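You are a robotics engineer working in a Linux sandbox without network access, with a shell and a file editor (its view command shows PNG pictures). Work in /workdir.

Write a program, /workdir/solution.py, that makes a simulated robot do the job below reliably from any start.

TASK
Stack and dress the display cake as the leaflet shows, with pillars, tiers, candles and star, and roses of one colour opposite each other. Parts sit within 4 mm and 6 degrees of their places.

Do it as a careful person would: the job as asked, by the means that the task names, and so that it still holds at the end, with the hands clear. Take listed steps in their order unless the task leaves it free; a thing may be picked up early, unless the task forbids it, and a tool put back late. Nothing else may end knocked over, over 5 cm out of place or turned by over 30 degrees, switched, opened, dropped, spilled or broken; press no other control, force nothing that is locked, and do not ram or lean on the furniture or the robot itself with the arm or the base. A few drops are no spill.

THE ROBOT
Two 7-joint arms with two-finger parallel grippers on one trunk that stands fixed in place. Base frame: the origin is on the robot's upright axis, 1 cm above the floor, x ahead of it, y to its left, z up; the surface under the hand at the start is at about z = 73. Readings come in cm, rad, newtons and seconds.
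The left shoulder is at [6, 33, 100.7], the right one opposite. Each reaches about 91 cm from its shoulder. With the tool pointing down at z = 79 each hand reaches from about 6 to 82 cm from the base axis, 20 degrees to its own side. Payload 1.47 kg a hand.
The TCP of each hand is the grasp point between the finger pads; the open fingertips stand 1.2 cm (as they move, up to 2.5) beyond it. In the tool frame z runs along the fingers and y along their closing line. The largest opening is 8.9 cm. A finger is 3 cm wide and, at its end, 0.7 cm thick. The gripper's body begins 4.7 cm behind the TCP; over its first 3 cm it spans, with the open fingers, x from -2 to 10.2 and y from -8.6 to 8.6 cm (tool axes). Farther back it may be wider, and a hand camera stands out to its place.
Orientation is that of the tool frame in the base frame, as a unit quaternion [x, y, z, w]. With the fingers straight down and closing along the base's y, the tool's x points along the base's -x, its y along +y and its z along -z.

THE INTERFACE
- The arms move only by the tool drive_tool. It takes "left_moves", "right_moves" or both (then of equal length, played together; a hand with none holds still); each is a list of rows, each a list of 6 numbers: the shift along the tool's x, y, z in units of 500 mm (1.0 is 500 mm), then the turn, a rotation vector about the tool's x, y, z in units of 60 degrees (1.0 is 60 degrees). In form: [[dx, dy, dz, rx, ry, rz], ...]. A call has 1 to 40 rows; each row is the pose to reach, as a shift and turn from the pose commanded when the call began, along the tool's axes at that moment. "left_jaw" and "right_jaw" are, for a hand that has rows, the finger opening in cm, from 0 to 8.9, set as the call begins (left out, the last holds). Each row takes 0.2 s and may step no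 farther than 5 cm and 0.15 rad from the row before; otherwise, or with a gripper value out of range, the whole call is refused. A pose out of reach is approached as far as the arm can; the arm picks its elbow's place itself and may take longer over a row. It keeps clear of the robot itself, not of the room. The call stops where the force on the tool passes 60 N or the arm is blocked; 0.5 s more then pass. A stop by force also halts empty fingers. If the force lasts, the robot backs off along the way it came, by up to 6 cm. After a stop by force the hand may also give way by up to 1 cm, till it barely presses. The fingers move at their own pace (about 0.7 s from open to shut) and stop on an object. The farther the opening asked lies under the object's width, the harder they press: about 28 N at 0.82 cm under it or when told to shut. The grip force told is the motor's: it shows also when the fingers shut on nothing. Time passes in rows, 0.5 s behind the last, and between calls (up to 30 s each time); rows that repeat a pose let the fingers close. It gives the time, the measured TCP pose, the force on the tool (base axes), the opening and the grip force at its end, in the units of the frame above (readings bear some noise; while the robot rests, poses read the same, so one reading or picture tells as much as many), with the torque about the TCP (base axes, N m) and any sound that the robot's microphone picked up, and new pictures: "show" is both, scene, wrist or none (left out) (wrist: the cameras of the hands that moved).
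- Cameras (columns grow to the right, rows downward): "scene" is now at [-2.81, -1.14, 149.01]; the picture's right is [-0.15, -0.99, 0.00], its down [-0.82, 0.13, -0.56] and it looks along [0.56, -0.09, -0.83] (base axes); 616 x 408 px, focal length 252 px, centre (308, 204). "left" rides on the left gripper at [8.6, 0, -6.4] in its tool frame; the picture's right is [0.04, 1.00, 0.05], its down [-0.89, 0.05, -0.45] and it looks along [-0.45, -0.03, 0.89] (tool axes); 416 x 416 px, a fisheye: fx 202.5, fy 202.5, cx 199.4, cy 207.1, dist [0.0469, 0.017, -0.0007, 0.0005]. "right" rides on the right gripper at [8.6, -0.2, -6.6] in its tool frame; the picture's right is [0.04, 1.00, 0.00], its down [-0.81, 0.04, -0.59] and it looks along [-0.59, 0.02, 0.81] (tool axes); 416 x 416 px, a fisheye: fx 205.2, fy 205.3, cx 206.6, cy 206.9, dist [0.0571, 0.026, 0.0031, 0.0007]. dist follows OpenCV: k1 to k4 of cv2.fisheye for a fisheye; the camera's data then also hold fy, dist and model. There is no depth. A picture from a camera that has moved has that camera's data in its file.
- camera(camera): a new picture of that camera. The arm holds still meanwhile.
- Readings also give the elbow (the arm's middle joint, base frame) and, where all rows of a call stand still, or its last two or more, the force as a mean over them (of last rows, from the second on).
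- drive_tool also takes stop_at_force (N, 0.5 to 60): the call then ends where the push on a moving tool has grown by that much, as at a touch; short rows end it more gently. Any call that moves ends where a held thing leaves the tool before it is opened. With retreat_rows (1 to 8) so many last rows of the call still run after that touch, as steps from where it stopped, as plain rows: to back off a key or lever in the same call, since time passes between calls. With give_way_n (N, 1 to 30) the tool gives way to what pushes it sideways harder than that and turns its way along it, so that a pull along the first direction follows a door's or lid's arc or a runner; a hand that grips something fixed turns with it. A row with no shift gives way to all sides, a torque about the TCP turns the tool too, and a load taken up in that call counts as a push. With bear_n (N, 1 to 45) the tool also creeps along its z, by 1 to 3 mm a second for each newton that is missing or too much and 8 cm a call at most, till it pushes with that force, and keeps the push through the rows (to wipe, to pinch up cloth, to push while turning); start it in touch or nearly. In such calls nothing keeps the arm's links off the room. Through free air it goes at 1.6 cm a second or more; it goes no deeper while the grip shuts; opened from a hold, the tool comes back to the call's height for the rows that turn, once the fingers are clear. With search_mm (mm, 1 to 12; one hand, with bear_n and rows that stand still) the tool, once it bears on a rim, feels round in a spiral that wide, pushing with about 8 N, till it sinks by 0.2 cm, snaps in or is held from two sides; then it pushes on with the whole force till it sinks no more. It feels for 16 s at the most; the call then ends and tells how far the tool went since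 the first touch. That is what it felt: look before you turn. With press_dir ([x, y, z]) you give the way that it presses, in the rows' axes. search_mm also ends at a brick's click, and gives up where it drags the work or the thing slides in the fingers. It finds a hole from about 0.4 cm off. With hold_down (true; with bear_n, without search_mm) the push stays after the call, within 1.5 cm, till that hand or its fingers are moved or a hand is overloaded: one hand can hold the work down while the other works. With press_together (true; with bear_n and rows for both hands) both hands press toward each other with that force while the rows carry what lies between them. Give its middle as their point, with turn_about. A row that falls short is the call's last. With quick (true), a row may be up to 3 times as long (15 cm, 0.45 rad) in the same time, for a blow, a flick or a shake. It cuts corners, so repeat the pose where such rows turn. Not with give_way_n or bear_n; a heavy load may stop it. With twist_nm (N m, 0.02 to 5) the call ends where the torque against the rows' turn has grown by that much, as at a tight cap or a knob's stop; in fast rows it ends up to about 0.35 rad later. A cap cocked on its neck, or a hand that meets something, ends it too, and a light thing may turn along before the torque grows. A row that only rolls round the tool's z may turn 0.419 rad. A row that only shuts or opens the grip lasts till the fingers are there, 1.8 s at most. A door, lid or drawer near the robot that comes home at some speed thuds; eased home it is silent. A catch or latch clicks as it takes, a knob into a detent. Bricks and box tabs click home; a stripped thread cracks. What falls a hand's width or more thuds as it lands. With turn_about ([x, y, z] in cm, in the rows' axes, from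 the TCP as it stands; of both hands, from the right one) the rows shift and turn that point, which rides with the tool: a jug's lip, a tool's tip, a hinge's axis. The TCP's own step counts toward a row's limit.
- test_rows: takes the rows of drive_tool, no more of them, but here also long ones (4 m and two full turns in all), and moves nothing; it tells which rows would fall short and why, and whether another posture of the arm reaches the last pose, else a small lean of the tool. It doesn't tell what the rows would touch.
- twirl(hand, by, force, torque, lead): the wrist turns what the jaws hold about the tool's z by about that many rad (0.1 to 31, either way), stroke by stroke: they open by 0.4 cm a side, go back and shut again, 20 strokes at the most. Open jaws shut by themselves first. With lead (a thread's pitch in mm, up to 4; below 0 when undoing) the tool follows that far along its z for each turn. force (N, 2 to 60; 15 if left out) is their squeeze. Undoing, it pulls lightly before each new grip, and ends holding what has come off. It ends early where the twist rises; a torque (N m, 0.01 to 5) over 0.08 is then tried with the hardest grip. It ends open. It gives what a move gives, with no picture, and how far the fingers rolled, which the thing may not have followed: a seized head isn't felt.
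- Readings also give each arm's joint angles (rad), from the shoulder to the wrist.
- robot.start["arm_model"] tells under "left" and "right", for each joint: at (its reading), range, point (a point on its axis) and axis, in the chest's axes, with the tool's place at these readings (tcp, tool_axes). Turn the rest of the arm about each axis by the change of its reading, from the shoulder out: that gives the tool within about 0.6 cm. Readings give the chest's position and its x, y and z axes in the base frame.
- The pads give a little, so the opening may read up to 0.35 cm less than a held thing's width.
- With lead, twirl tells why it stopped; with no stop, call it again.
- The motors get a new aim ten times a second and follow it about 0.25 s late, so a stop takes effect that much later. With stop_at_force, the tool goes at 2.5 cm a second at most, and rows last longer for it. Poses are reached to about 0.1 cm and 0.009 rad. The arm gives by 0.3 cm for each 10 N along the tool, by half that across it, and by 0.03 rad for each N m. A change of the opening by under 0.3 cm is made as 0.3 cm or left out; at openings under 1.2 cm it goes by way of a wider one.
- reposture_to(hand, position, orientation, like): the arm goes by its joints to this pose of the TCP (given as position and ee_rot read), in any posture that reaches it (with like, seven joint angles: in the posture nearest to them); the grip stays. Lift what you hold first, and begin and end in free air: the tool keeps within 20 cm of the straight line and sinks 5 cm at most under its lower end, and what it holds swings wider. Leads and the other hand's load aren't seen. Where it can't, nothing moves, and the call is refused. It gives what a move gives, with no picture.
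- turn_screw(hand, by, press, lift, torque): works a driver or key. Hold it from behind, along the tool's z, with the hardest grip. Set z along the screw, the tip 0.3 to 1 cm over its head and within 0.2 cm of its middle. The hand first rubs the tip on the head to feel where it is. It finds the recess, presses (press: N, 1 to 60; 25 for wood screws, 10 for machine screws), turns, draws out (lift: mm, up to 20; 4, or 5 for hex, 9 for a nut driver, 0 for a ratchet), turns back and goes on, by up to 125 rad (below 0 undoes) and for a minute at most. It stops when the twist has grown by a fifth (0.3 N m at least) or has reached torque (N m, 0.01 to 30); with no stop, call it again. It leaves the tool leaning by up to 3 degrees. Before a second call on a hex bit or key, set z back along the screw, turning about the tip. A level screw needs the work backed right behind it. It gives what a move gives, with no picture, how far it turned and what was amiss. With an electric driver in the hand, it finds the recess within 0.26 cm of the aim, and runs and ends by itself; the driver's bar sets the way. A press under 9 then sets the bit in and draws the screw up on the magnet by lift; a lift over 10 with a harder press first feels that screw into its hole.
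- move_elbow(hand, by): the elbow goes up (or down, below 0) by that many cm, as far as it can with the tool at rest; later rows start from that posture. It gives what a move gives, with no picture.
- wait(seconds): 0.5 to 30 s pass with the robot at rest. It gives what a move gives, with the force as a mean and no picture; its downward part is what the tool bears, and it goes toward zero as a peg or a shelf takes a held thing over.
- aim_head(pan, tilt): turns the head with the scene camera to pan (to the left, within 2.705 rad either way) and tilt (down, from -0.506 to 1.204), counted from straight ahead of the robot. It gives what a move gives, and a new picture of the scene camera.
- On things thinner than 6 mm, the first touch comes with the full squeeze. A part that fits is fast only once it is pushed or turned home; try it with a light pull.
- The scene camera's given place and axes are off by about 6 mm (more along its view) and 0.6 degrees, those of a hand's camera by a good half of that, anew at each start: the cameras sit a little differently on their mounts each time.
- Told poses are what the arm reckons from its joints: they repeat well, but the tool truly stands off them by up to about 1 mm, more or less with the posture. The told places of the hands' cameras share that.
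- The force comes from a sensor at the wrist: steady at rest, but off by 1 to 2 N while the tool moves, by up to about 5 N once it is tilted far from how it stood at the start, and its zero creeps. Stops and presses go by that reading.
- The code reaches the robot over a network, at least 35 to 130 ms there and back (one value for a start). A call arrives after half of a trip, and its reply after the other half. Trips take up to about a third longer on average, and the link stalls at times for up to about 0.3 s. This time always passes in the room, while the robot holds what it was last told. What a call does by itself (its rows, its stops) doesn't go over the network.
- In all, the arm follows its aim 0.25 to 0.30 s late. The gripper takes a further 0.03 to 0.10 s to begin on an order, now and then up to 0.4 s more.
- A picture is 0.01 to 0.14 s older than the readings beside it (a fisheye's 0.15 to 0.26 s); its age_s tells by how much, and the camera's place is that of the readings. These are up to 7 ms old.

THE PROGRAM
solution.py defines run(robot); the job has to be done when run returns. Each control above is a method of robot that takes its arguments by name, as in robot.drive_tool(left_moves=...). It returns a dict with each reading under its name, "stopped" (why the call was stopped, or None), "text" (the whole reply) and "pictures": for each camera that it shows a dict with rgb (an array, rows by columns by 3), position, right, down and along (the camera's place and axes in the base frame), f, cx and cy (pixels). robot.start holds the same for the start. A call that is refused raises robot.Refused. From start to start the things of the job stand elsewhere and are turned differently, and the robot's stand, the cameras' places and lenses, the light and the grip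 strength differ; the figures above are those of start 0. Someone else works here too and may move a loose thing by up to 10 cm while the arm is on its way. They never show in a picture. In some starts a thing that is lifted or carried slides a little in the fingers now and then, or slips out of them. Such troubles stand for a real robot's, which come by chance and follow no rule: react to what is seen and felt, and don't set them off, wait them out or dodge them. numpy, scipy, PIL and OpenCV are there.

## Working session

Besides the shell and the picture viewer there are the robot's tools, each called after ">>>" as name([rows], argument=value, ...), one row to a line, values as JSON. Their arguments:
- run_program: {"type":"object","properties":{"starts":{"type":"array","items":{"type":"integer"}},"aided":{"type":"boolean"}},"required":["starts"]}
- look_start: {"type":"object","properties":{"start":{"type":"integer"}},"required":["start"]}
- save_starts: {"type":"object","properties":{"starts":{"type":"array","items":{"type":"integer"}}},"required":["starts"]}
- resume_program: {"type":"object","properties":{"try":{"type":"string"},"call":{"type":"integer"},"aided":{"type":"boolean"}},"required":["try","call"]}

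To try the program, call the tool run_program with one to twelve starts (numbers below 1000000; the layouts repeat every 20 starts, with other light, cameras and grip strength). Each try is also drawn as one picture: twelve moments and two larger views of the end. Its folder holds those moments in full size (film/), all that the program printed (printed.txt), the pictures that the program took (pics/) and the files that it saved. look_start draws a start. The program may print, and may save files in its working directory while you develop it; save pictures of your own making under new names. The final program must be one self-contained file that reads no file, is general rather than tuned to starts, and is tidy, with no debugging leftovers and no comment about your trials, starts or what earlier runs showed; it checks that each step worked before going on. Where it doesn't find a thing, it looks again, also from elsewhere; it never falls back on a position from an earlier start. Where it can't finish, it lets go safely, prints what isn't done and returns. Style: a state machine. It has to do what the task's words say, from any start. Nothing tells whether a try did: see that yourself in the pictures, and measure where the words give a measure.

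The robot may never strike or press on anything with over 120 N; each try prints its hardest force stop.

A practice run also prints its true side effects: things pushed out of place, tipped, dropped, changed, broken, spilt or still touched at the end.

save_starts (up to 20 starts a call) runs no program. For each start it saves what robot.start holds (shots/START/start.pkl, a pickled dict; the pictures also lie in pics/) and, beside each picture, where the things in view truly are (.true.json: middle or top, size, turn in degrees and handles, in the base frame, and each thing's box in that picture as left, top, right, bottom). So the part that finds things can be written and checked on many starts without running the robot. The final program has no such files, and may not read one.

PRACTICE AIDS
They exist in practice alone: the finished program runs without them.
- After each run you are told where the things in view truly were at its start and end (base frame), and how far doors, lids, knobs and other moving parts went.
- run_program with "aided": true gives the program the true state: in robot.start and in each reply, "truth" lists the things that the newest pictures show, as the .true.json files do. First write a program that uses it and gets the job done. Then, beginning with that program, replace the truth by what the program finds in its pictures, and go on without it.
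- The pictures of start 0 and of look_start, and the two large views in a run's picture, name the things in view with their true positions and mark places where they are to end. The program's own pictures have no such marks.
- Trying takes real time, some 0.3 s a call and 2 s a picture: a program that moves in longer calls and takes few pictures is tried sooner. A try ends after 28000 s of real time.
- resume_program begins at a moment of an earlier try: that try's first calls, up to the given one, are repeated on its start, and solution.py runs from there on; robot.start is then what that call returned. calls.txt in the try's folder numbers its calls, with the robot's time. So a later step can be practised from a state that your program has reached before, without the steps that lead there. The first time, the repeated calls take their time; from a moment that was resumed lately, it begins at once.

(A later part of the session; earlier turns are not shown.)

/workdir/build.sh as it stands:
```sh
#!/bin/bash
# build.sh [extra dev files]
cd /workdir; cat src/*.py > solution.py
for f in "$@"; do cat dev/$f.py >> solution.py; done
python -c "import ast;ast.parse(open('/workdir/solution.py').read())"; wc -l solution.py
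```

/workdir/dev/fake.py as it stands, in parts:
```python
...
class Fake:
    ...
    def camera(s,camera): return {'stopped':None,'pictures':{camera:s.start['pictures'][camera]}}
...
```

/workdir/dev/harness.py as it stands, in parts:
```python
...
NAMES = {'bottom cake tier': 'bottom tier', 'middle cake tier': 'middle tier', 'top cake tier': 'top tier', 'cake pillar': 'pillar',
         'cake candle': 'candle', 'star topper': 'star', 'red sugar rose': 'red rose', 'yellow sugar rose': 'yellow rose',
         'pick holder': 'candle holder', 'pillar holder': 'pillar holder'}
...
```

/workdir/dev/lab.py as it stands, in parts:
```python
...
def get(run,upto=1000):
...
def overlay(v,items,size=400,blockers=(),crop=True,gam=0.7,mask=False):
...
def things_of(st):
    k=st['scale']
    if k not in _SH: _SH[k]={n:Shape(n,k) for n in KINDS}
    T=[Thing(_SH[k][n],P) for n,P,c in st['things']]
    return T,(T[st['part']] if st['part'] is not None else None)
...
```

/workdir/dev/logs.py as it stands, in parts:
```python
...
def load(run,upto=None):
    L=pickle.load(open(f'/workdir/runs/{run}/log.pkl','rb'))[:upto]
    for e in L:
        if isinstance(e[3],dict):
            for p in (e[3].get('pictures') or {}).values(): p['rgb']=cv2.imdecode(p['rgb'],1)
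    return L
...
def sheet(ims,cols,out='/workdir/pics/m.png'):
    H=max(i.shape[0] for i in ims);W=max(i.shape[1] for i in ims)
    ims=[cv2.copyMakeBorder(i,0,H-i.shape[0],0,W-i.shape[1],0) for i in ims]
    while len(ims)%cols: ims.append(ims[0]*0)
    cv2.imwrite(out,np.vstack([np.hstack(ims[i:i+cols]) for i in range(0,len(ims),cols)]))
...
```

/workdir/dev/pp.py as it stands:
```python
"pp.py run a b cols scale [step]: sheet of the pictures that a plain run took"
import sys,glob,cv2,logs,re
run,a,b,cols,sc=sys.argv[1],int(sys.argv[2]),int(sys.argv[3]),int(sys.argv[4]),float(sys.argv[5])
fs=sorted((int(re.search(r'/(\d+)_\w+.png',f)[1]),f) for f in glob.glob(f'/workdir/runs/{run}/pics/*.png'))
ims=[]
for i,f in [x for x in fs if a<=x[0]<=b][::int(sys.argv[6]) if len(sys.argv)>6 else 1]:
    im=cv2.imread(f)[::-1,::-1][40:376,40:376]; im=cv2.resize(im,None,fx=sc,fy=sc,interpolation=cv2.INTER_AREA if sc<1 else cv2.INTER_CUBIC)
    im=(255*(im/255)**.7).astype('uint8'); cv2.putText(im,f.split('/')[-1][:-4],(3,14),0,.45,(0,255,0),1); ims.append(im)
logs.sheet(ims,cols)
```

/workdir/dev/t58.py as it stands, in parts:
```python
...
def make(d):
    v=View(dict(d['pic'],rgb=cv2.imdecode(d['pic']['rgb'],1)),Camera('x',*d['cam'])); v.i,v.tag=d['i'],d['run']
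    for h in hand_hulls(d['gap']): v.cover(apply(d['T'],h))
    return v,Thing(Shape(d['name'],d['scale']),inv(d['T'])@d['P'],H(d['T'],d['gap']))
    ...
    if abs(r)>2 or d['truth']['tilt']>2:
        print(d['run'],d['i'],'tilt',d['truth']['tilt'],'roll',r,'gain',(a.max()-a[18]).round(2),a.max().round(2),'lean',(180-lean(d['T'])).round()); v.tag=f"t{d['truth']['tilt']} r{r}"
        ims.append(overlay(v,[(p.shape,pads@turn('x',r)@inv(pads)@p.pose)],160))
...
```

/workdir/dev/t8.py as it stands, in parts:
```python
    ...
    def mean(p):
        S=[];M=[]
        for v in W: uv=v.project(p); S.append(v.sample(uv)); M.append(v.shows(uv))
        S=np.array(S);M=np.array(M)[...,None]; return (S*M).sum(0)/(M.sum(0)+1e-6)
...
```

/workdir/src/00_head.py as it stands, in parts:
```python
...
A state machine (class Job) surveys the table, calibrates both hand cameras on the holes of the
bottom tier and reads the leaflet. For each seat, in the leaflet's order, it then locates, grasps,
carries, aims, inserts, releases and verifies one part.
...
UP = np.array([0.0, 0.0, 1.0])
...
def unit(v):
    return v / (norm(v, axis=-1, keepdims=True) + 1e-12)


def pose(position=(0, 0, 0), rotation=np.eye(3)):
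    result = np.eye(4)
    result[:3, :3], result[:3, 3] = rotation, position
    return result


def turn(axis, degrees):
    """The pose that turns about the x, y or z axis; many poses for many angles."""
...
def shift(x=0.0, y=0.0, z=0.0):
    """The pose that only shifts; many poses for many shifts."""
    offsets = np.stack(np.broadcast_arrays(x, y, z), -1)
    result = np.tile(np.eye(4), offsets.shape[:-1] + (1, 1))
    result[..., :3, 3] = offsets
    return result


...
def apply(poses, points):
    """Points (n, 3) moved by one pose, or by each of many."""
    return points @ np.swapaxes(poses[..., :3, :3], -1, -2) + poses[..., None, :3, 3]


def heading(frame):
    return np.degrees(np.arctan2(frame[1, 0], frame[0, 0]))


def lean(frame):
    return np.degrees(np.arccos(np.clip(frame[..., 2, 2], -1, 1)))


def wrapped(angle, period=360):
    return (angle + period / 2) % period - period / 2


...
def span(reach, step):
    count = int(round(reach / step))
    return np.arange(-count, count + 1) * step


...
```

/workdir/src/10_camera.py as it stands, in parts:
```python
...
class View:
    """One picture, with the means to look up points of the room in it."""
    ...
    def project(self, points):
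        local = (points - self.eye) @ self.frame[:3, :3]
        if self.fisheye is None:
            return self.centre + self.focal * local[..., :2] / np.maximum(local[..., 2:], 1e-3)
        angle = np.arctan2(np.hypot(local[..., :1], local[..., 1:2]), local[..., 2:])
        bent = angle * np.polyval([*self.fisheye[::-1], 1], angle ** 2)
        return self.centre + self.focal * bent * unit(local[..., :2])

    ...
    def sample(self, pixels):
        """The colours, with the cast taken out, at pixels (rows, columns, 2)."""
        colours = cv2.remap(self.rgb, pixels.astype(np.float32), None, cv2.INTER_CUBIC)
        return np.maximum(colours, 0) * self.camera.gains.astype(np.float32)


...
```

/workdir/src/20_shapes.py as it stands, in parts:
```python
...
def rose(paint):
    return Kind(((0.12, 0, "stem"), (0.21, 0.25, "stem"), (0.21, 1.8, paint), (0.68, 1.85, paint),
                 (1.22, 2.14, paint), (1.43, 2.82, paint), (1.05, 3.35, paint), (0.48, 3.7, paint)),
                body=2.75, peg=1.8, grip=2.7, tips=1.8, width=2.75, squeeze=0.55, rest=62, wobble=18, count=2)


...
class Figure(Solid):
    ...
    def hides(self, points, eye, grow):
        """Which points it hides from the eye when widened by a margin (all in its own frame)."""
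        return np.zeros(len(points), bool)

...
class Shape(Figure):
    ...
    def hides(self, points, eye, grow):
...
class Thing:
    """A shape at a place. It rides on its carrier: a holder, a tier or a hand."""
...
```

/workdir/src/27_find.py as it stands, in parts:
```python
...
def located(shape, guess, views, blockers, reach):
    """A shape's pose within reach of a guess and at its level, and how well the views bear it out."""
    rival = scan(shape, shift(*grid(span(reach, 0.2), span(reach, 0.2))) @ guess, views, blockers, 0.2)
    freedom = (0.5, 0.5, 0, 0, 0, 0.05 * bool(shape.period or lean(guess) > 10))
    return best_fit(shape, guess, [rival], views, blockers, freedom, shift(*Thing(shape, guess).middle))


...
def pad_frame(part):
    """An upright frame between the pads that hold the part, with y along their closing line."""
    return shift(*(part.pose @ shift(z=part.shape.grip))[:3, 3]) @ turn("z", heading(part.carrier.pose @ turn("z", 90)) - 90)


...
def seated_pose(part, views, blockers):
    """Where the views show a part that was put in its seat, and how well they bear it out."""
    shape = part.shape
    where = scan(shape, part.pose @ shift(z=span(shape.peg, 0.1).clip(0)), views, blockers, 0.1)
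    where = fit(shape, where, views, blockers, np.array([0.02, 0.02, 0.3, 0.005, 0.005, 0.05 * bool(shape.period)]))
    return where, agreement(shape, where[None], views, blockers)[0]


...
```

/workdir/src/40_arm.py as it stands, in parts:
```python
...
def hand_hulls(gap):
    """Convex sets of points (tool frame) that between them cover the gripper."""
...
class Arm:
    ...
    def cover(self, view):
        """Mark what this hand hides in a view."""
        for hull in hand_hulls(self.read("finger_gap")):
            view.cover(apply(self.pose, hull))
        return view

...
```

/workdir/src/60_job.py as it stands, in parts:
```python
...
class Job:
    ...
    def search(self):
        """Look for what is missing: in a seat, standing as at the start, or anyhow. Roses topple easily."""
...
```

View /workdir/pics/m.png

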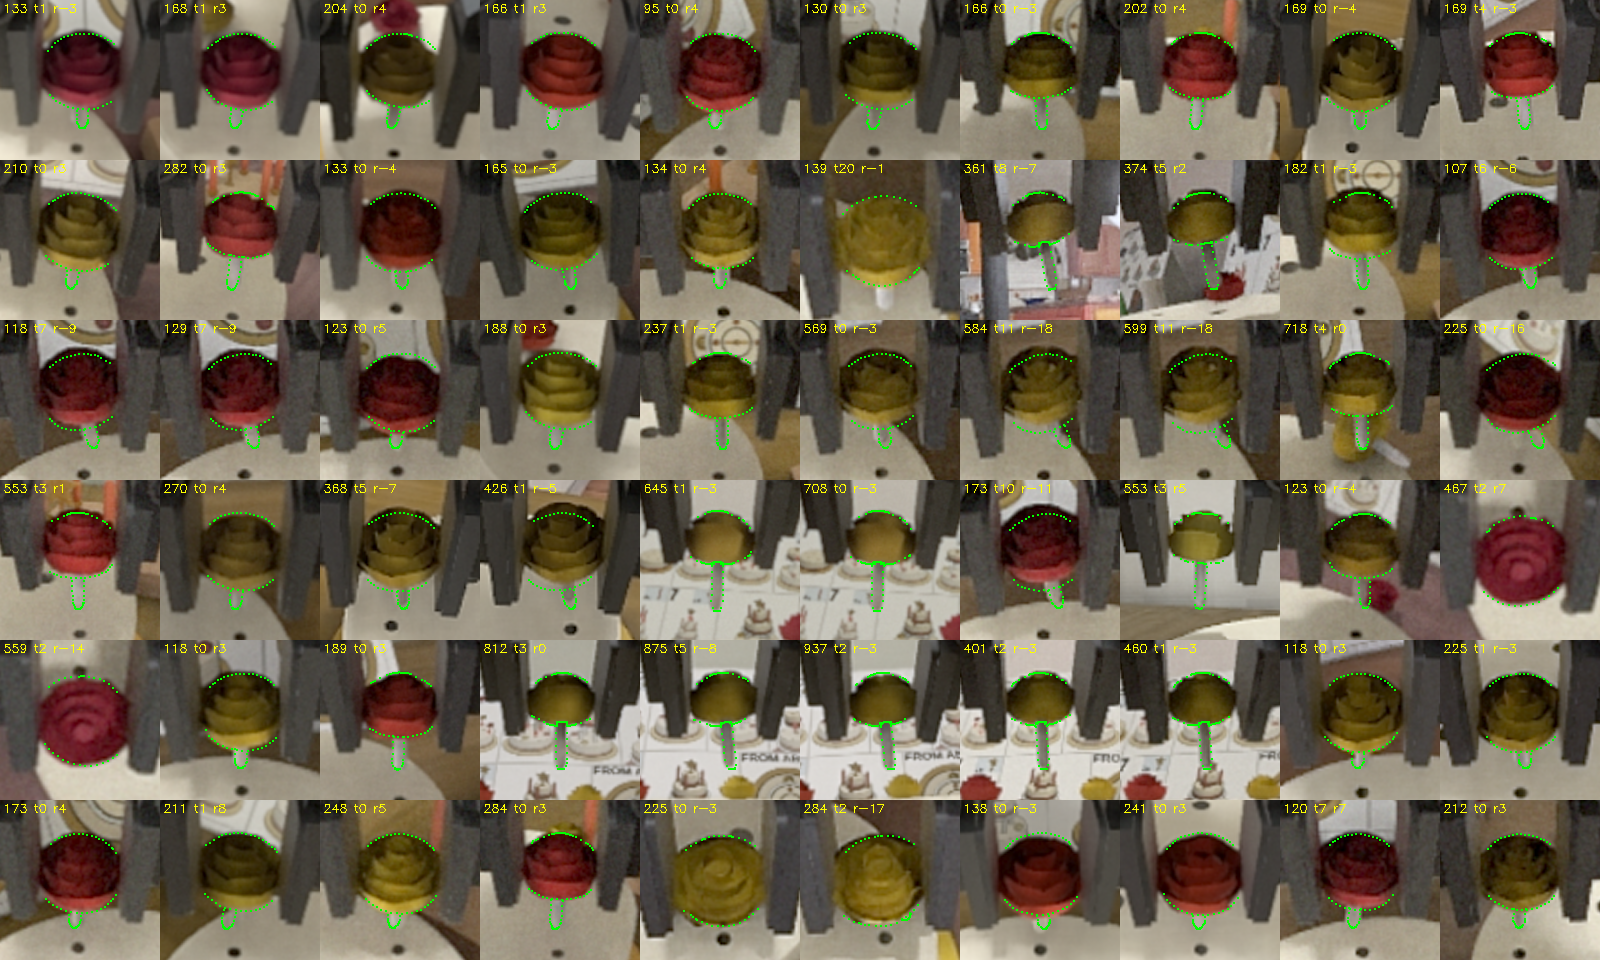

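```bash
cd /workdir/dev && cat > t59.py <<'E'
from t58 import *
def band(rose,view):
    pads, rolls = pad_frame(rose), span(rose.shape.wobble, 1)
    stem = apply(rose.pose, np.linspace(0.2, rose.shape.peg, 16)[:, None] * UP)
    stem = apply(inv(pads), stem[~rose.hides(stem + 0.9 * unit(view.eye - stem), view.eye)])
    if not len(stem): return rolls,rolls*0.,0
    middle, *sides = (np.log(view.sample(view.project(apply(pads @ turn("x", rolls), stem + (0, aside, 0)))) + 0.04) for aside in (0, -0.4, 0.4))
    a,b=((middle-s)@np.array([[-1,0,1],[.1,.1,.1]]).T for s in sides)
    s=((unit(a)*unit(b)).sum(2)*np.minimum(np.minimum(norm(a,axis=2),norm(b,axis=2)),.3)).mean(1)
    return rolls,s,len(stem)
ims=[];R=[];SS=[]
for d in D:
    v,p=make(d); pads=pad_frame(p)
    rolls,a,n=band(p,v); r=rolls[a.argmax()] if a.max()>0.03 else 0; R.append(r); SS.append(a.max())
    if abs(r)>4 or d['truth']['tilt']>3 or a.max()<.05:
        print(d['run'],d['i'],'tilt',d['truth']['tilt'],'roll',r,a[18].round(2),a.max().round(2),n,'lean',(180-lean(d['T'])).round()); v.tag=f"t{d['truth']['tilt']} r{r}"
        ims.append(overlay(v,[(p.shape,pads@turn('x',r)@inv(pads)@p.pose)],160))
print(np.unique(R,return_counts=True),np.percentile(SS,[5,10,50,90])); logs.sheet(ims[:50],10)
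E
python t59.py
```

```text
015_start25 131 tilt 0 roll -18 -0.0 0.12 6 lean 0.0
015_start28 130 tilt 0 roll 5 0.04 0.06 7 lean 0.0
015_start30 169 tilt 4 roll -5 0.07 0.16 11 lean 15.0
015_start32 210 tilt 0 roll 6 0.03 0.05 6 lean 0.0
015_start34 165 tilt 0 roll -5 0.04 0.07 6 lean 0.0
015_start35 139 tilt 20 roll 0 0.0 0.0 0 lean 20.0
015_start35 361 tilt 8 roll -13 -0.02 0.15 16 lean 60.0
015_start35 374 tilt 5 roll -9 0.09 0.11 16 lean 52.0
016_start35 107 tilt 6 roll -4 -0.04 0.28 6 lean 0.0
016_start35 118 tilt 7 roll -6 -0.11 0.21 6 lean 0.0
016_start35 129 tilt 7 roll -10 -0.18 0.23 6 lean 0.0
018_start35 584 tilt 11 roll -13 -0.01 0.15 6 lean 0.0
018_start35 599 tilt 11 roll -11 -0.0 0.13 6 lean 0.0
018_start35 718 tilt 4 roll 1 0.3 0.3 11 lean 15.0
020_start28 225 tilt 0 roll -7 0.02 0.04 5 lean 0.0
020_start29 368 tilt 5 roll -9 0.02 0.1 5 lean 0.0
020_start35 173 tilt 10 roll -10 0.04 0.25 6 lean 0.0
022_start28 793 tilt 2 roll 0 0.0 0.0 0 lean 72.0
022_start28 1237 tilt 1 roll 10 0.01 0.09 12 lean 13.0
023_start21 123 tilt 0 roll -18 0.1 0.13 11 lean 15.0
023_start21 467 tilt 2 roll 0 0.0 0.0 0 lean 71.0
023_start21 559 tilt 2 roll 0 0.0 0.0 0 lean 71.0
023_start22 118 tilt 0 roll 5 0.12 0.22 5 lean 0.0
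023_start22 875 tilt 5 roll -4 0.03 0.21 16 lean 56.0
023_start23 401 tilt 2 roll -7 0.16 0.22 16 lean 58.0
023_start28 211 tilt 1 roll 5 0.02 0.04 6 lean 0.0
023_start30 225 tilt 0 roll 0 0.0 0.0 0 lean 15.0
023_start30 284 tilt 2 roll 0 0.0 0.0 0 lean 16.0
023_start31 138 tilt 0 roll 7 0.06 0.17 4 lean 0.0
023_start32 199 tilt 1 roll 16 0.02 0.08 11 lean 14.0
023_start32 237 tilt 1 roll -9 0.07 0.09 5 lean 0.0
023_start35 120 tilt 7 roll 5 -0.14 0.24 5 lean 0.0
023_start38 115 tilt 0 roll -18 0.06 0.15 12 lean 15.0
023_start38 152 tilt 0 roll -18 0.0 0.05 7 lean 0.0
023_start38 188 tilt 0 roll 11 0.1 0.14 12 lean 15.0
025_start42 118 tilt 0 roll 5 0.03 0.21 5 lean 0.0
025_start42 158 tilt 0 roll 12 0.07 0.09 5 lean 0.0
025_start43 183 tilt 0 roll 5 0.05 0.11 4 lean 0.0
025_start43 223 tilt 0 roll 5 0.09 0.12 4 lean 0.0
025_start44 117 tilt 0 roll 6 -0.0 0.13 4 lean 0.0
025_start49 194 tilt 0 roll 5 0.09 0.12 5 lean 0.0
025_start50 224 tilt 0 roll 0 0.0 0.0 0 lean 15.0
027_start58 223 tilt 5 roll -4 0.08 0.09 5 lean 0.0
027_start58 432 tilt 1 roll 0 0.0 0.0 0 lean 72.0
028_start59 281 tilt 4 roll -3 0.25 0.26 15 lean 29.0
026 190 tilt 9 roll -9 -0.01 0.1 5 lean 0.0
026 226 tilt 9 roll 10 -0.0 0.17 11 lean 15.0
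(array([-18, -13, -11, -10,  -9,  -7,  -6,  -5,  -4,  -3,  -2,  -1,   0,   1,   2,   3,   4,   5,   6,   7,  10,  11,  12,  16]), array([ 4,  2,  1,  2,  4,  2,  1,  2, 10, 13, 10, 15, 32, 24, 20, 21, 14,  8,  2,  1,  2,  1,  1,  1])) [0.04 0.07 0.14 0.26]
```

View /workdir/pics/m.png

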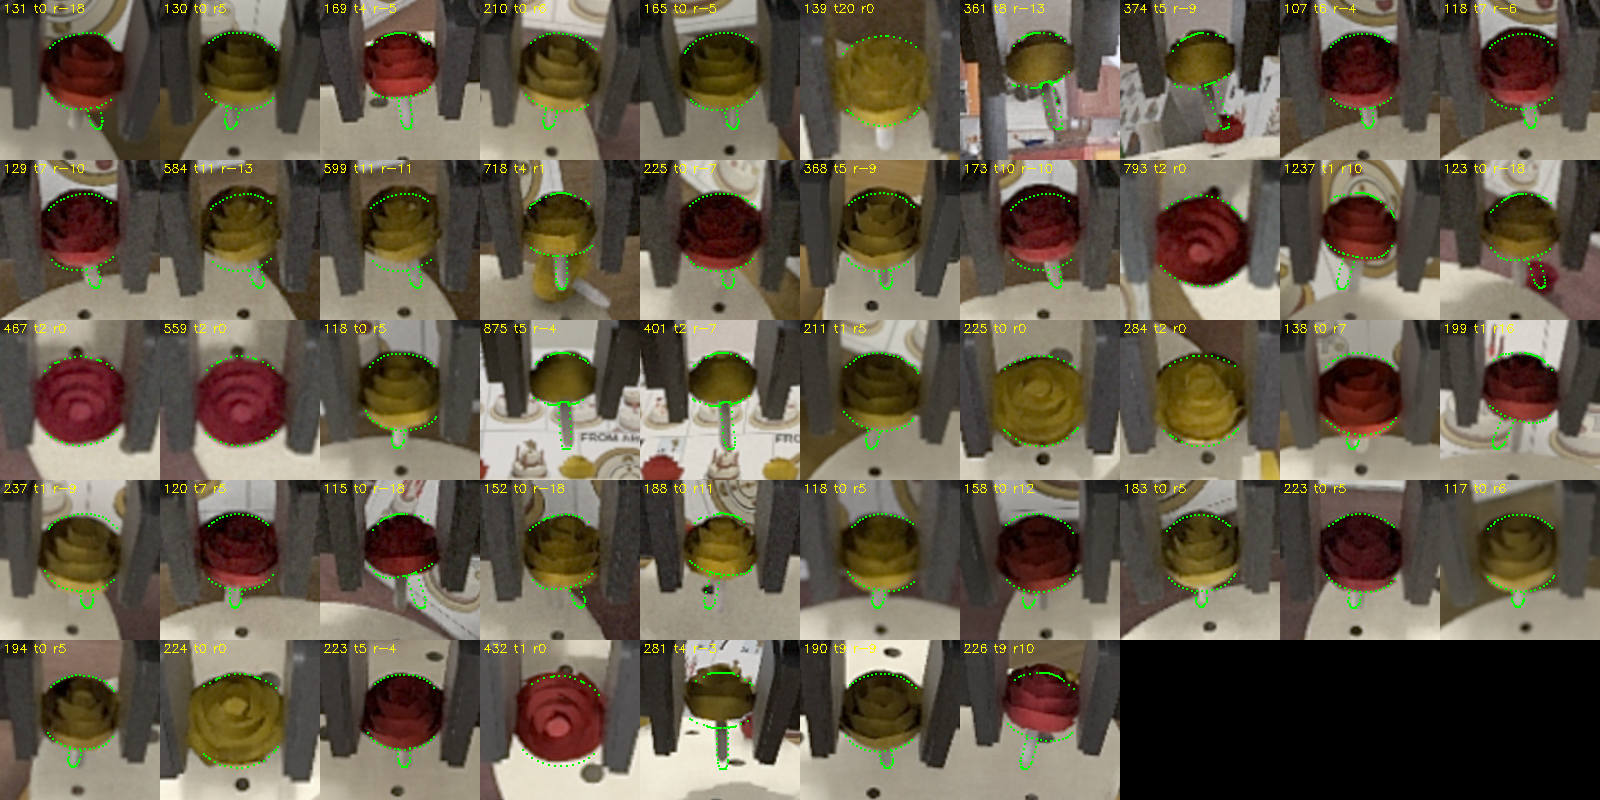

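```bash
cd /workdir/dev && python pp.py 026_start58 425 590 9 0.55 && cp ../pics/m.png ../pics/m1.png; python pp.py 026_start55 510 680 9 0.55
```

```text
(no output)
```

View /workdir/pics/m1.png

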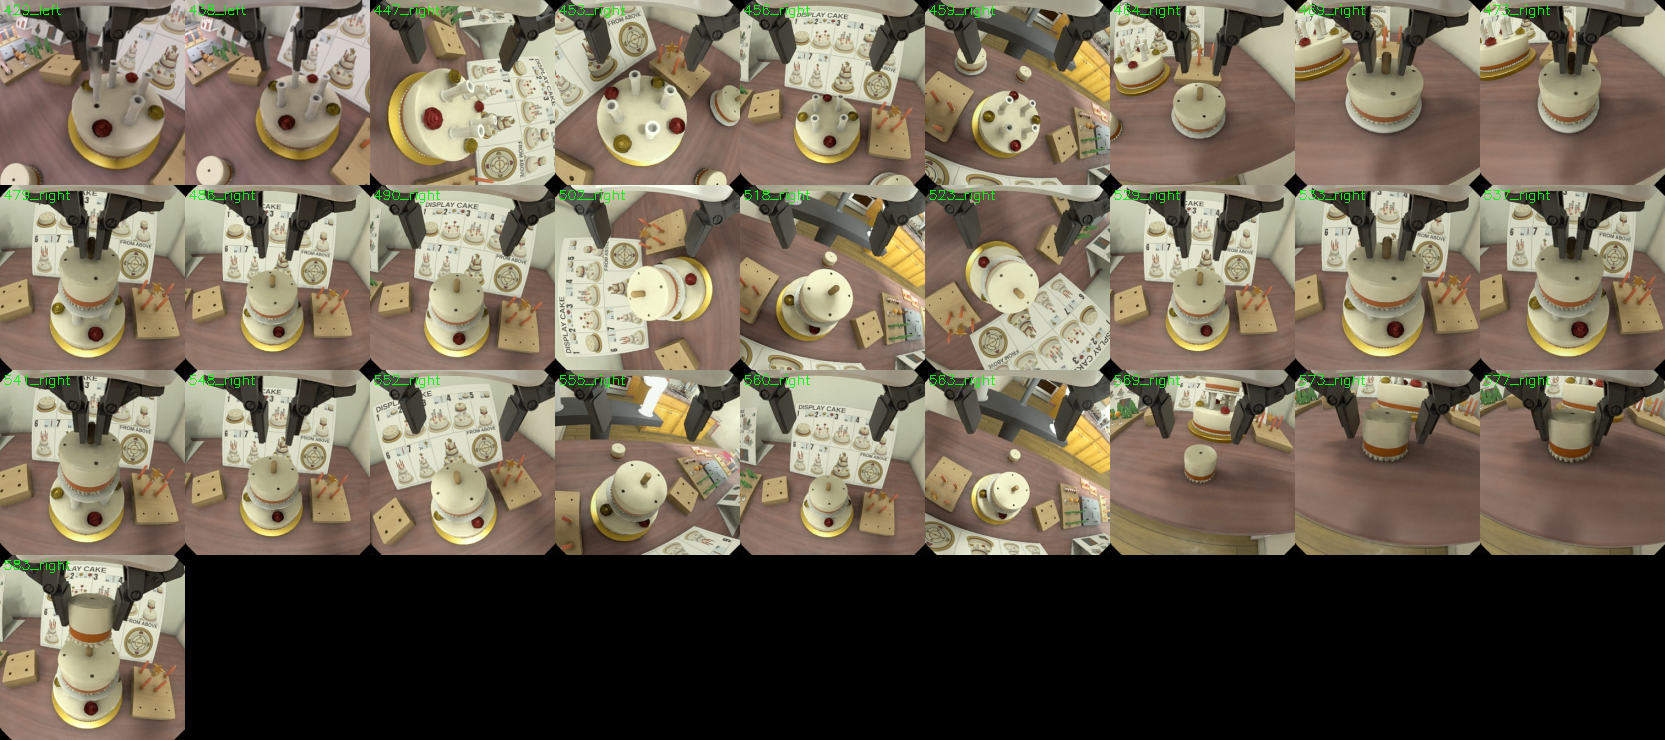

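View /workdir/pics/m.png

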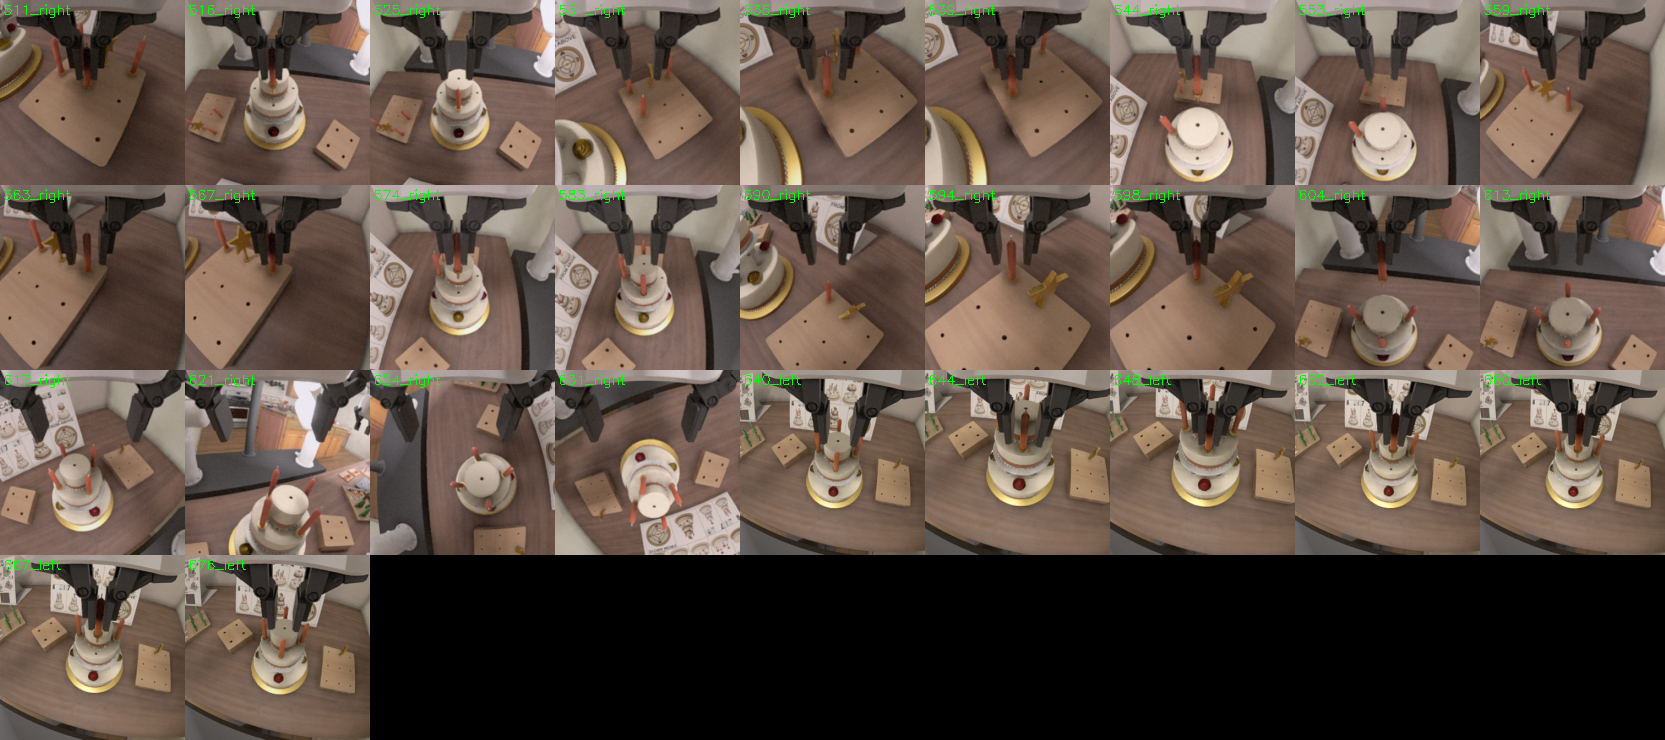

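```bash
cd /workdir && cat > dev/callof.py <<'E'
import sys,glob,re
run,n=sys.argv[1],int(sys.argv[2])
ps=sorted(int(re.search(r'/(\d+)_\w+.png',f)[1]) for f in glob.glob(f'/workdir/runs/{run}/pics/*.png'))
cs=[l for l in open(f'/workdir/runs/{run}/calls.txt') if 'camera' in l]
print(cs[ps.index(n)-len(ps)])
E
python dev/callof.py 026_start58 523; python dev/callof.py 026_start55 631; cat > solution.py <<'E'
def run(robot):
    r=robot.camera(camera='right')
    for t in r['truth']:
        if 'tier' in t['name'] or 'candle' in t['name']: print(t['name'],t['centre'],t['foot_top_z'],t['tilt'],t['yaw'])
    open('/nonexistent')
E
```

```text
477 744.9 s camera

582 977.8 s camera
```

>>> resume_program(try="026_start58", call=477, aided=true)

```text
start 58: the program crashed; ended at 746 s after 1 calls; force stops 0; side effects: none; picture: runs/029_start58/film.png
truly, at the start (base frame, cm): bottom cake tier middle [67.9, -6.7, 76.9], turned 7.0 degrees; cake pillar middle [69.0, 16.7, 78.3], turned -103.0 degrees; cake pillar middle [74.2, 18.9, 78.3], turned -96.0 degrees; cake pillar middle [71.2, 11.5, 78.3], turned -123.0 degrees; cake pillar middle [76.3, 13.7, 78.3], turned -36.0 degrees; red sugar rose middle [50.4, -37.5, 75.2], turned 166.0 degrees; yellow sugar rose middle [69.2, -44.2, 75.2], turned 122.0 degrees; red sugar rose middle [41.2, -37.9, 75.2], turned -45.0 degrees; yellow sugar rose middle [62.6, -48.2, 75.2], turned 74.0 degrees; middle cake tier middle [49.4, -22.6, 77.5], turned 88.0 degrees; top cake tier middle [47.9, -2.4, 75.6], turned -44.0 degrees; cake candle middle [68.0, -21.7, 78.1], turned 41.0 degrees; cake candle middle [66.9, -26.3, 78.1], turned 174.0 degrees; cake candle middle [73.5, -23.1, 78.1], turned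 61.0 degrees; cake candle middle [71.2, -32.1, 78.1], turned 80.0 degrees; star topper middle [72.3, -27.6, 78.2], turned -141.0 degrees
truly, at the end (base frame, cm): bottom cake tier middle [67.9, -6.7, 76.9], turned 7.0 degrees; cake pillar middle [71.0, -9.1, 81.1], turned -122.0 degrees; cake pillar middle [64.7, -4.3, 81.1], turned -128.0 degrees; cake pillar middle [70.3, -3.6, 81.1], turned -134.0 degrees; cake pillar middle [65.5, -9.8, 81.1], turned 19.0 degrees; red sugar rose middle [74.0, -6.0, 80.4], turned -158.0 degrees; yellow sugar rose middle [68.6, -12.8, 80.4], turned 158.0 degrees; red sugar rose middle [61.8, -7.5, 80.4], turned -64.0 degrees; yellow sugar rose middle [67.2, -0.6, 80.4], turned 116.0 degrees; middle cake tier middle [67.9, -6.7, 88.3], turned 98.0 degrees; top cake tier middle [47.9, -2.4, 75.6], turned -44.0 degrees; cake candle middle [68.0, -21.7, 78.1], turned 41.0 degrees; cake candle middle [66.9, -26.3, 78.1], turned 174.0 degrees; cake candle middle [73.5, -23.1, 78.1], turned 61.0 degrees; cake candle middle [71.2, -32.1, 78.1], turned 80.0 degrees; star topper middle [72.3, -27.6, 78.2], turned -141.0 degrees
bottom cake tier [67.9, -6.7, 76.9] [73.4, 80.3] 0 7.0
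middle cake tier [67.9, -6.7, 88.3] [84.3, 92.3] 0 98.0
top cake tier [47.9, -2.4, 75.6] [73.4, 77.7] 0 -44.0
cake candle [68.0, -21.7, 78.1] [74.2, 82.0] 0 41.0
cake candle [66.9, -26.3, 78.1] [74.2, 82.0] 0 174.0
cake candle [73.5, -23.1, 78.1] [74.2, 82.0] 0 61.0
cake candle [71.2, -32.1, 78.1] [74.2, 82.0] 0 80.0
Traceback (most recent call last):
  File "solution.py", line 5, in run
    open('/nonexistent')
    ~~~~^^^^^^^^^^^^^^^^
FileNotFoundError: [Errno 2] No such file or directory: '/nonexistent'
```

>>> resume_program(try="026_start55", call=582, aided=true)

```text
start 55: the program crashed; ended at 978 s after 1 calls; force stops 0; side effects: none; picture: runs/030_start55/film.png
truly, at the start (base frame, cm): bottom cake tier middle [41.4, -11.7, 78.4], turned -83.0 degrees; cake pillar middle [47.9, 12.7, 79.8], turned 74.0 degrees; cake pillar middle [52.6, 9.4, 79.8], turned 129.0 degrees; cake pillar middle [44.6, 7.9, 79.8], turned 113.0 degrees; cake pillar middle [49.4, 4.6, 79.8], turned 179.0 degrees; red sugar rose middle [23.9, -26.2, 76.6], turned -123.0 degrees; yellow sugar rose middle [57.4, -30.4, 76.6], turned 120.0 degrees; red sugar rose middle [62.7, -29.8, 76.6], turned -14.0 degrees; yellow sugar rose middle [43.0, -45.9, 76.6], turned 92.0 degrees; middle cake tier middle [32.2, 12.3, 78.9], turned -89.0 degrees; top cake tier middle [25.8, -15.1, 77.0], turned 76.0 degrees; cake candle middle [44.5, -28.7, 79.6], turned -60.0 degrees; cake candle middle [44.3, -33.5, 79.6], turned 169.0 degrees; cake candle middle [50.3, -28.9, 79.6], turned 16.0 degrees; cake candle middle [49.9, -38.5, 79.6], turned -7.0 degrees; star topper middle [50.1, -33.7, 79.7], turned -20.0 degrees
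truly, at the end (base frame, cm): bottom cake tier middle [41.4, -11.7, 78.4], turned -83.0 degrees; cake pillar middle [44.7, -14.1, 82.7], turned 81.0 degrees; cake pillar middle [43.9, -8.5, 82.7], turned 132.0 degrees; cake pillar middle [38.9, -14.8, 82.7], turned 114.0 degrees; cake pillar middle [38.1, -9.2, 82.7], turned 179.0 degrees; red sugar rose middle [35.1, -12.4, 82.0], turned -121.0 degrees; yellow sugar rose middle [42.2, -18.0, 82.0], turned 122.0 degrees; red sugar rose middle [47.7, -10.9, 82.0], turned -56.0 degrees; yellow sugar rose middle [40.7, -5.4, 82.0], turned 94.0 degrees; middle cake tier middle [41.3, -11.6, 90.1], turned -83.0 degrees; top cake tier middle [41.3, -11.6, 93.9], turned 73.0 degrees; cake candle middle [41.9, -15.6, 94.0], turned -110.0 degrees; cake candle middle [45.3, -11.1, 94.0], turned -33.0 degrees; cake candle middle [37.4, -12.2, 94.0], turned 160.0 degrees; cake candle middle [40.8, -7.7, 94.0], turned -118.0 degrees; star topper middle [50.1, -33.7, 79.7], turned -20.0 degrees
bottom cake tier [41.4, -11.7, 78.4] [74.8, 81.9] 0 -83.0
middle cake tier [41.3, -11.6, 90.1] [86.0, 94.3] 0 -83.0
top cake tier [41.3, -11.6, 93.9] [91.6, 96.1] 0 73.0
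cake candle [41.9, -15.6, 94.0] [89.9, 98.0] 0 -110.0
cake candle [45.3, -11.1, 94.0] [89.9, 98.0] 0 -33.0
cake candle [37.4, -12.2, 94.0] [89.9, 98.0] 0 160.0
cake candle [40.8, -7.7, 94.0] [89.9, 98.0] 0 -118.0
Traceback (most recent call last):
  File "solution.py", line 5, in run
    open('/nonexistent')
    ~~~~^^^^^^^^^^^^^^^^
FileNotFoundError: [Errno 2] No such file or directory: '/nonexistent'
```

```bash
cd /workdir && ./build.sh && cd dev && cat > t60.py <<'E'
from lab import *
import json,re
ims=[]
for k,name,ids,near in((58,'middle tier',(486,490,502,518,523),(67.9,-6.7)),(55,'candle',(613,617,621,624,631),(37.4,-12.2))):
    L,V,cams=get(f'027_start{k}',3000)
    sts=[e[3] for e in L if e[0]=='note' and e[2]=='state' and e[3]['state']=='VERIFY' and e[1]=='verify '+name]
    T,_=things_of(sts[-1]); p=min((t for t in T if t.shape.name==name),key=lambda t:norm(t.pose[:2,3]-near))
    print(p.pose[:3,3],heading(p.pose),'scale',p.shape.scale,'level',sts[-1]['level'],'cake',heading(T[0].pose))
    vs=[]
    for i in ids:
        f=f'/workdir/runs/026_start{k}/pics/{i}_right.png'; pic=json.load(open(f[:-3]+'json')); pic['rgb']=cv2.imread(f)[...,::-1]; v=View(pic,cams['right']); v.i,v.tag=i,''
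        r=next(x for x in V if x.camera.name=='right'); tool=v.told@inv(r.told)@r.tool
        for h in hand_hulls(8.9 if vs else 2): v.cover(apply(tool,h))
        vs.append(v)
    for sub in ([vs[0]],vs[1:],*[[v] for v in vs[1:]]):
        w,s=seated_pose(p,sub,[t for t in T if t is not p]); print([v.i for v in sub],(inv(p.pose)@w)[:3,3],lean(w).round(1),round(s,2))
    ims+=[overlay(v,[(p.shape,p.pose)],320,T) for v in vs]
logs.sheet(ims,5)
E
python t60.py
```

```text
2068 solution.py
[67.81 -6.66 84.25] 6.655766349564765 scale 0.931892804012503 level 73.43624436950125 cake 6.655766349564765
[486] [0.03 0.12 0.37] 1.5 0.66
[490, 502, 518, 523] [0.11 0.27 0.06] 1.2 0.86
[490] [0.   0.08 0.67] 0.8 0.5
[502] [0.09 0.16 0.01] 1.9 0.85
[518] [0.09 0.15 0.18] 1.9 0.89
[523] [0.01 0.07 0.79] 0.7 0.49
[ 37.36 -12.07  90.03] 96.02046114416808 scale 0.9637405143683282 level 74.80513480664638 cake 6.453622046766346
[613] [-0.02 -0.   -0.4 ] 0.5 0.83
[617, 621, 624, 631] [-0.02  0.   -0.06] 0.4 0.7
[617] [-0.01  0.01 -0.05] 0.3 0.63
[621] [-0.01  0.   -0.1 ] 0.2 0.82
[624] [-0.02  0.01 -0.02] 0.3 0.43
[631] [-0.02  0.01  0.03] 0.3 0.68
```

View /workdir/pics/m.png

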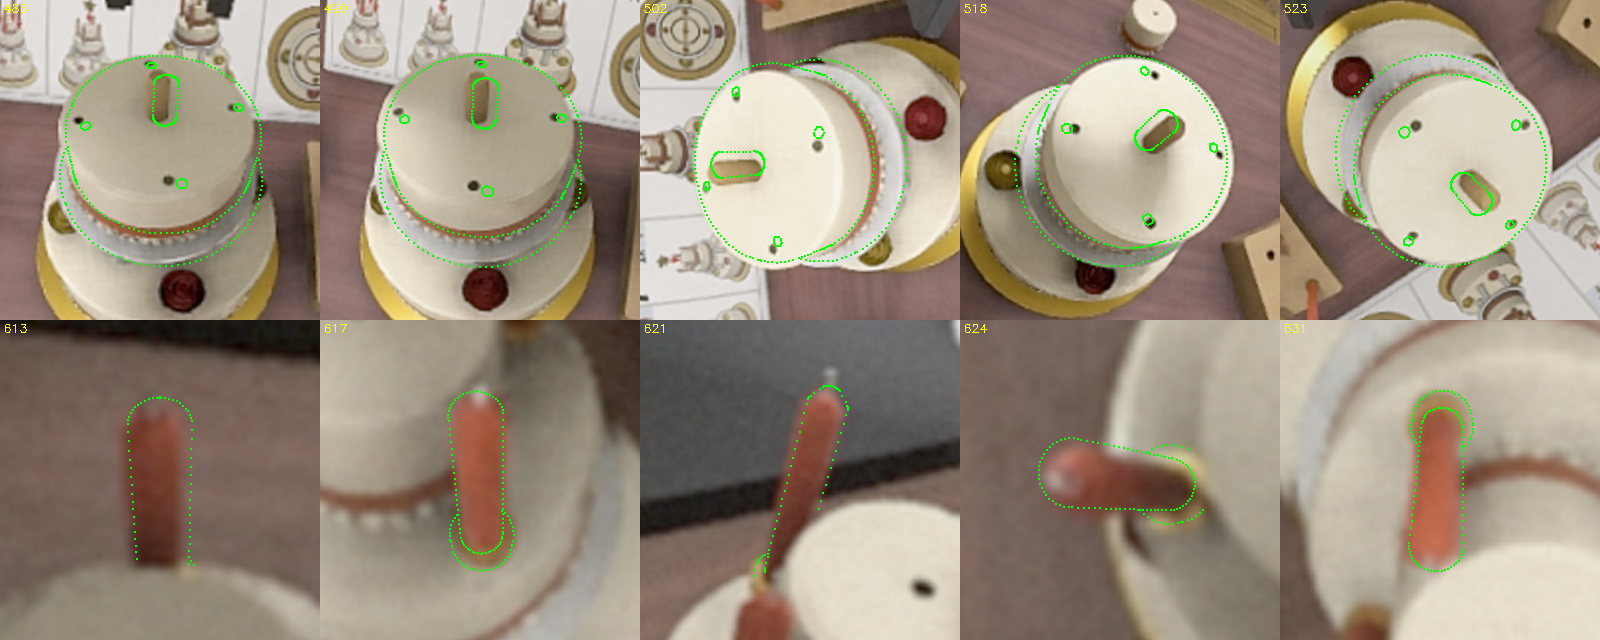

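```bash
cd /workdir/dev && cat >> t60.py <<'E'
E
sed -i 's|    ims+=\[overlay|    for t in T:\n        if "tier" in t.shape.name and t.pose[0,3]>T[0].pose[0,3]-3: w,s=located(t.shape,t.pose,vs[1:],[u for u in T if u is not t],.5); print(t.shape.name,w[:3,3],heading(w).round(1),round(s,2))\n    ims+=[overlay|' t60.py && python t60.py | grep tier; cat > t61.py <<'E'
"true offsets of tiers at the end of runs"
from lab import *
import pickle
for f in sorted(glob.glob('/workdir/runs/02[3-8]_start*/log.pkl')):
    L=pickle.load(open(f,'rb')); o=[]
    for n,tag,kw,r in L:
        if n=='camera' and 'truth' in r:
            d={NAMES.get(t['name']):t for t in r['truth']}
            if 'bottom tier' in d and 'middle tier' in d and not tag.startswith(('aim mid','exam')):
                e=np.subtract(d['middle tier']['centre'],d['bottom tier']['centre'])
                if norm(e[:2])<1: o.append((norm(e[:2]),abs(wrapped(d['middle tier']['yaw']-d['bottom tier']['yaw'],90))))
    if o: print(f.split('/')[3][-2:],np.max(o,0),np.array(o[-1]),end='; ')
E
python t61.py
```

```text
bottom tier [67.83 -6.68 73.44] 6.7 0.81
middle tier [67.98 -6.3  84.25] 3.6 0.85
bottom tier [ 41.42 -11.69  74.81] 6.5 0.62
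middle tier [ 41.33 -11.65  85.98] 6.0 0.71
top tier [ 41.26 -11.67  91.77] 6.0 0.86
21 [0.2 0. ] [0.1 0. ]; 22 [0.1 1. ] [0.1 1. ]; 23 [0.14 1.  ] [0.14 1.  ]; 24 [0. 0.] [0. 0.]; 28 [0.1 0. ] [0.1 0. ]; 29 [0.1 1. ] [0.1 1. ]; 30 [0.14 1.  ] [0.1 0. ]; 32 [0.1 1. ] [0. 1.]; 35 [0.14 0.  ] [0.14 0.  ]; 37 [0.1 0. ] [0.1 0. ]; 38 [0.14 1.  ] [0. 1.]; 40 [0.1 1. ] [0.1 1. ]; 41 [0.14 0.  ] [0.14 0.  ]; 42 [0.1 1. ] [0.1 1. ]; 43 [0.1 0. ] [0.1 0. ]; 44 [0.1 1. ] [0.1 1. ]; 45 [0.1 1. ] [0.1 1. ]; 46 [0. 0.] [0. 0.]; 47 [0.1 0. ] [0.1 0. ]; 48 [0.14 1.  ] [0.14 0.  ]; 49 [0.1 0. ] [0. 0.]; 50 [0.14 1.  ] [0.1 0. ]; 51 [0.1 1. ] [0. 0.]; 55 [0.14 1.  ] [0.14 0.  ]; 58 [0.14 1.  ] [0.14 0.  ]; 59 [0.1 0. ] [0. 0.]; 59 [0.14 0.  ] [0.1 0. ]; 
```

```bash
cd /workdir/dev && cat >> t60.py <<'E'
B=[t for t in T if t is not p]
for dx,dy in itertools.product(span(.2,.1),repeat=2):
    q=Thing(p.shape,shift(dx,dy)@p.pose); w,s=seated_pose(q,vs[1:],B); print(round(dx,1),round(dy,1),(w-q.pose)[:3,3],round(s,2),end='; ')
E
python t60.py | tail -1
```

```text
-0.2 -0.2 [ 0.04  0.05 -0.13] 0.68; -0.2 -0.1 [0.02 0.03 0.08] 0.65; -0.2 0.0 [ 0.01  0.   -0.03] 0.66; -0.2 0.1 [-0.   -0.02 -0.1 ] 0.65; -0.2 0.2 [-0.01 -0.04 -0.05] 0.61; -0.1 -0.2 [ 0.03  0.04 -0.1 ] 0.71; -0.1 -0.1 [ 0.02  0.02 -0.08] 0.7; -0.1 0.0 [ 0.01 -0.01 -0.06] 0.7; -0.1 0.1 [-0.01 -0.03 -0.17] 0.69; -0.1 0.2 [-0.02 -0.05 -0.2 ] 0.65; 0.0 -0.2 [ 0.02  0.03 -0.33] 0.78; 0.0 -0.1 [ 0.01  0.   -0.12] 0.72; 0.0 0.0 [-0.   -0.02 -0.06] 0.7; 0.0 0.1 [-0.02 -0.04 -0.18] 0.71; 0.0 0.2 [-0.02 -0.06 -0.42] 0.74; 0.1 -0.2 [ 0.01  0.02 -0.35] 0.77; 0.1 -0.1 [ 0.   -0.01 -0.34] 0.77; 0.1 0.0 [-0.01 -0.03 -0.35] 0.77; 0.1 0.1 [-0.02 -0.05 -0.4 ] 0.77; 0.1 0.2 [-0.03 -0.07 -0.45] 0.75; 0.2 -0.2 [-0.    0.01 -0.39] 0.77; 0.2 -0.1 [-0.02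 -0.01 -0.35] 0.77; 0.2 0.0 [-0.02 -0.04 -0.35] 0.77; 0.2 0.1 [-0.03 -0.06 -0.37] 0.76; 0.2 0.2 [-0.02 -0.03 -0.49] 0.52; 
```

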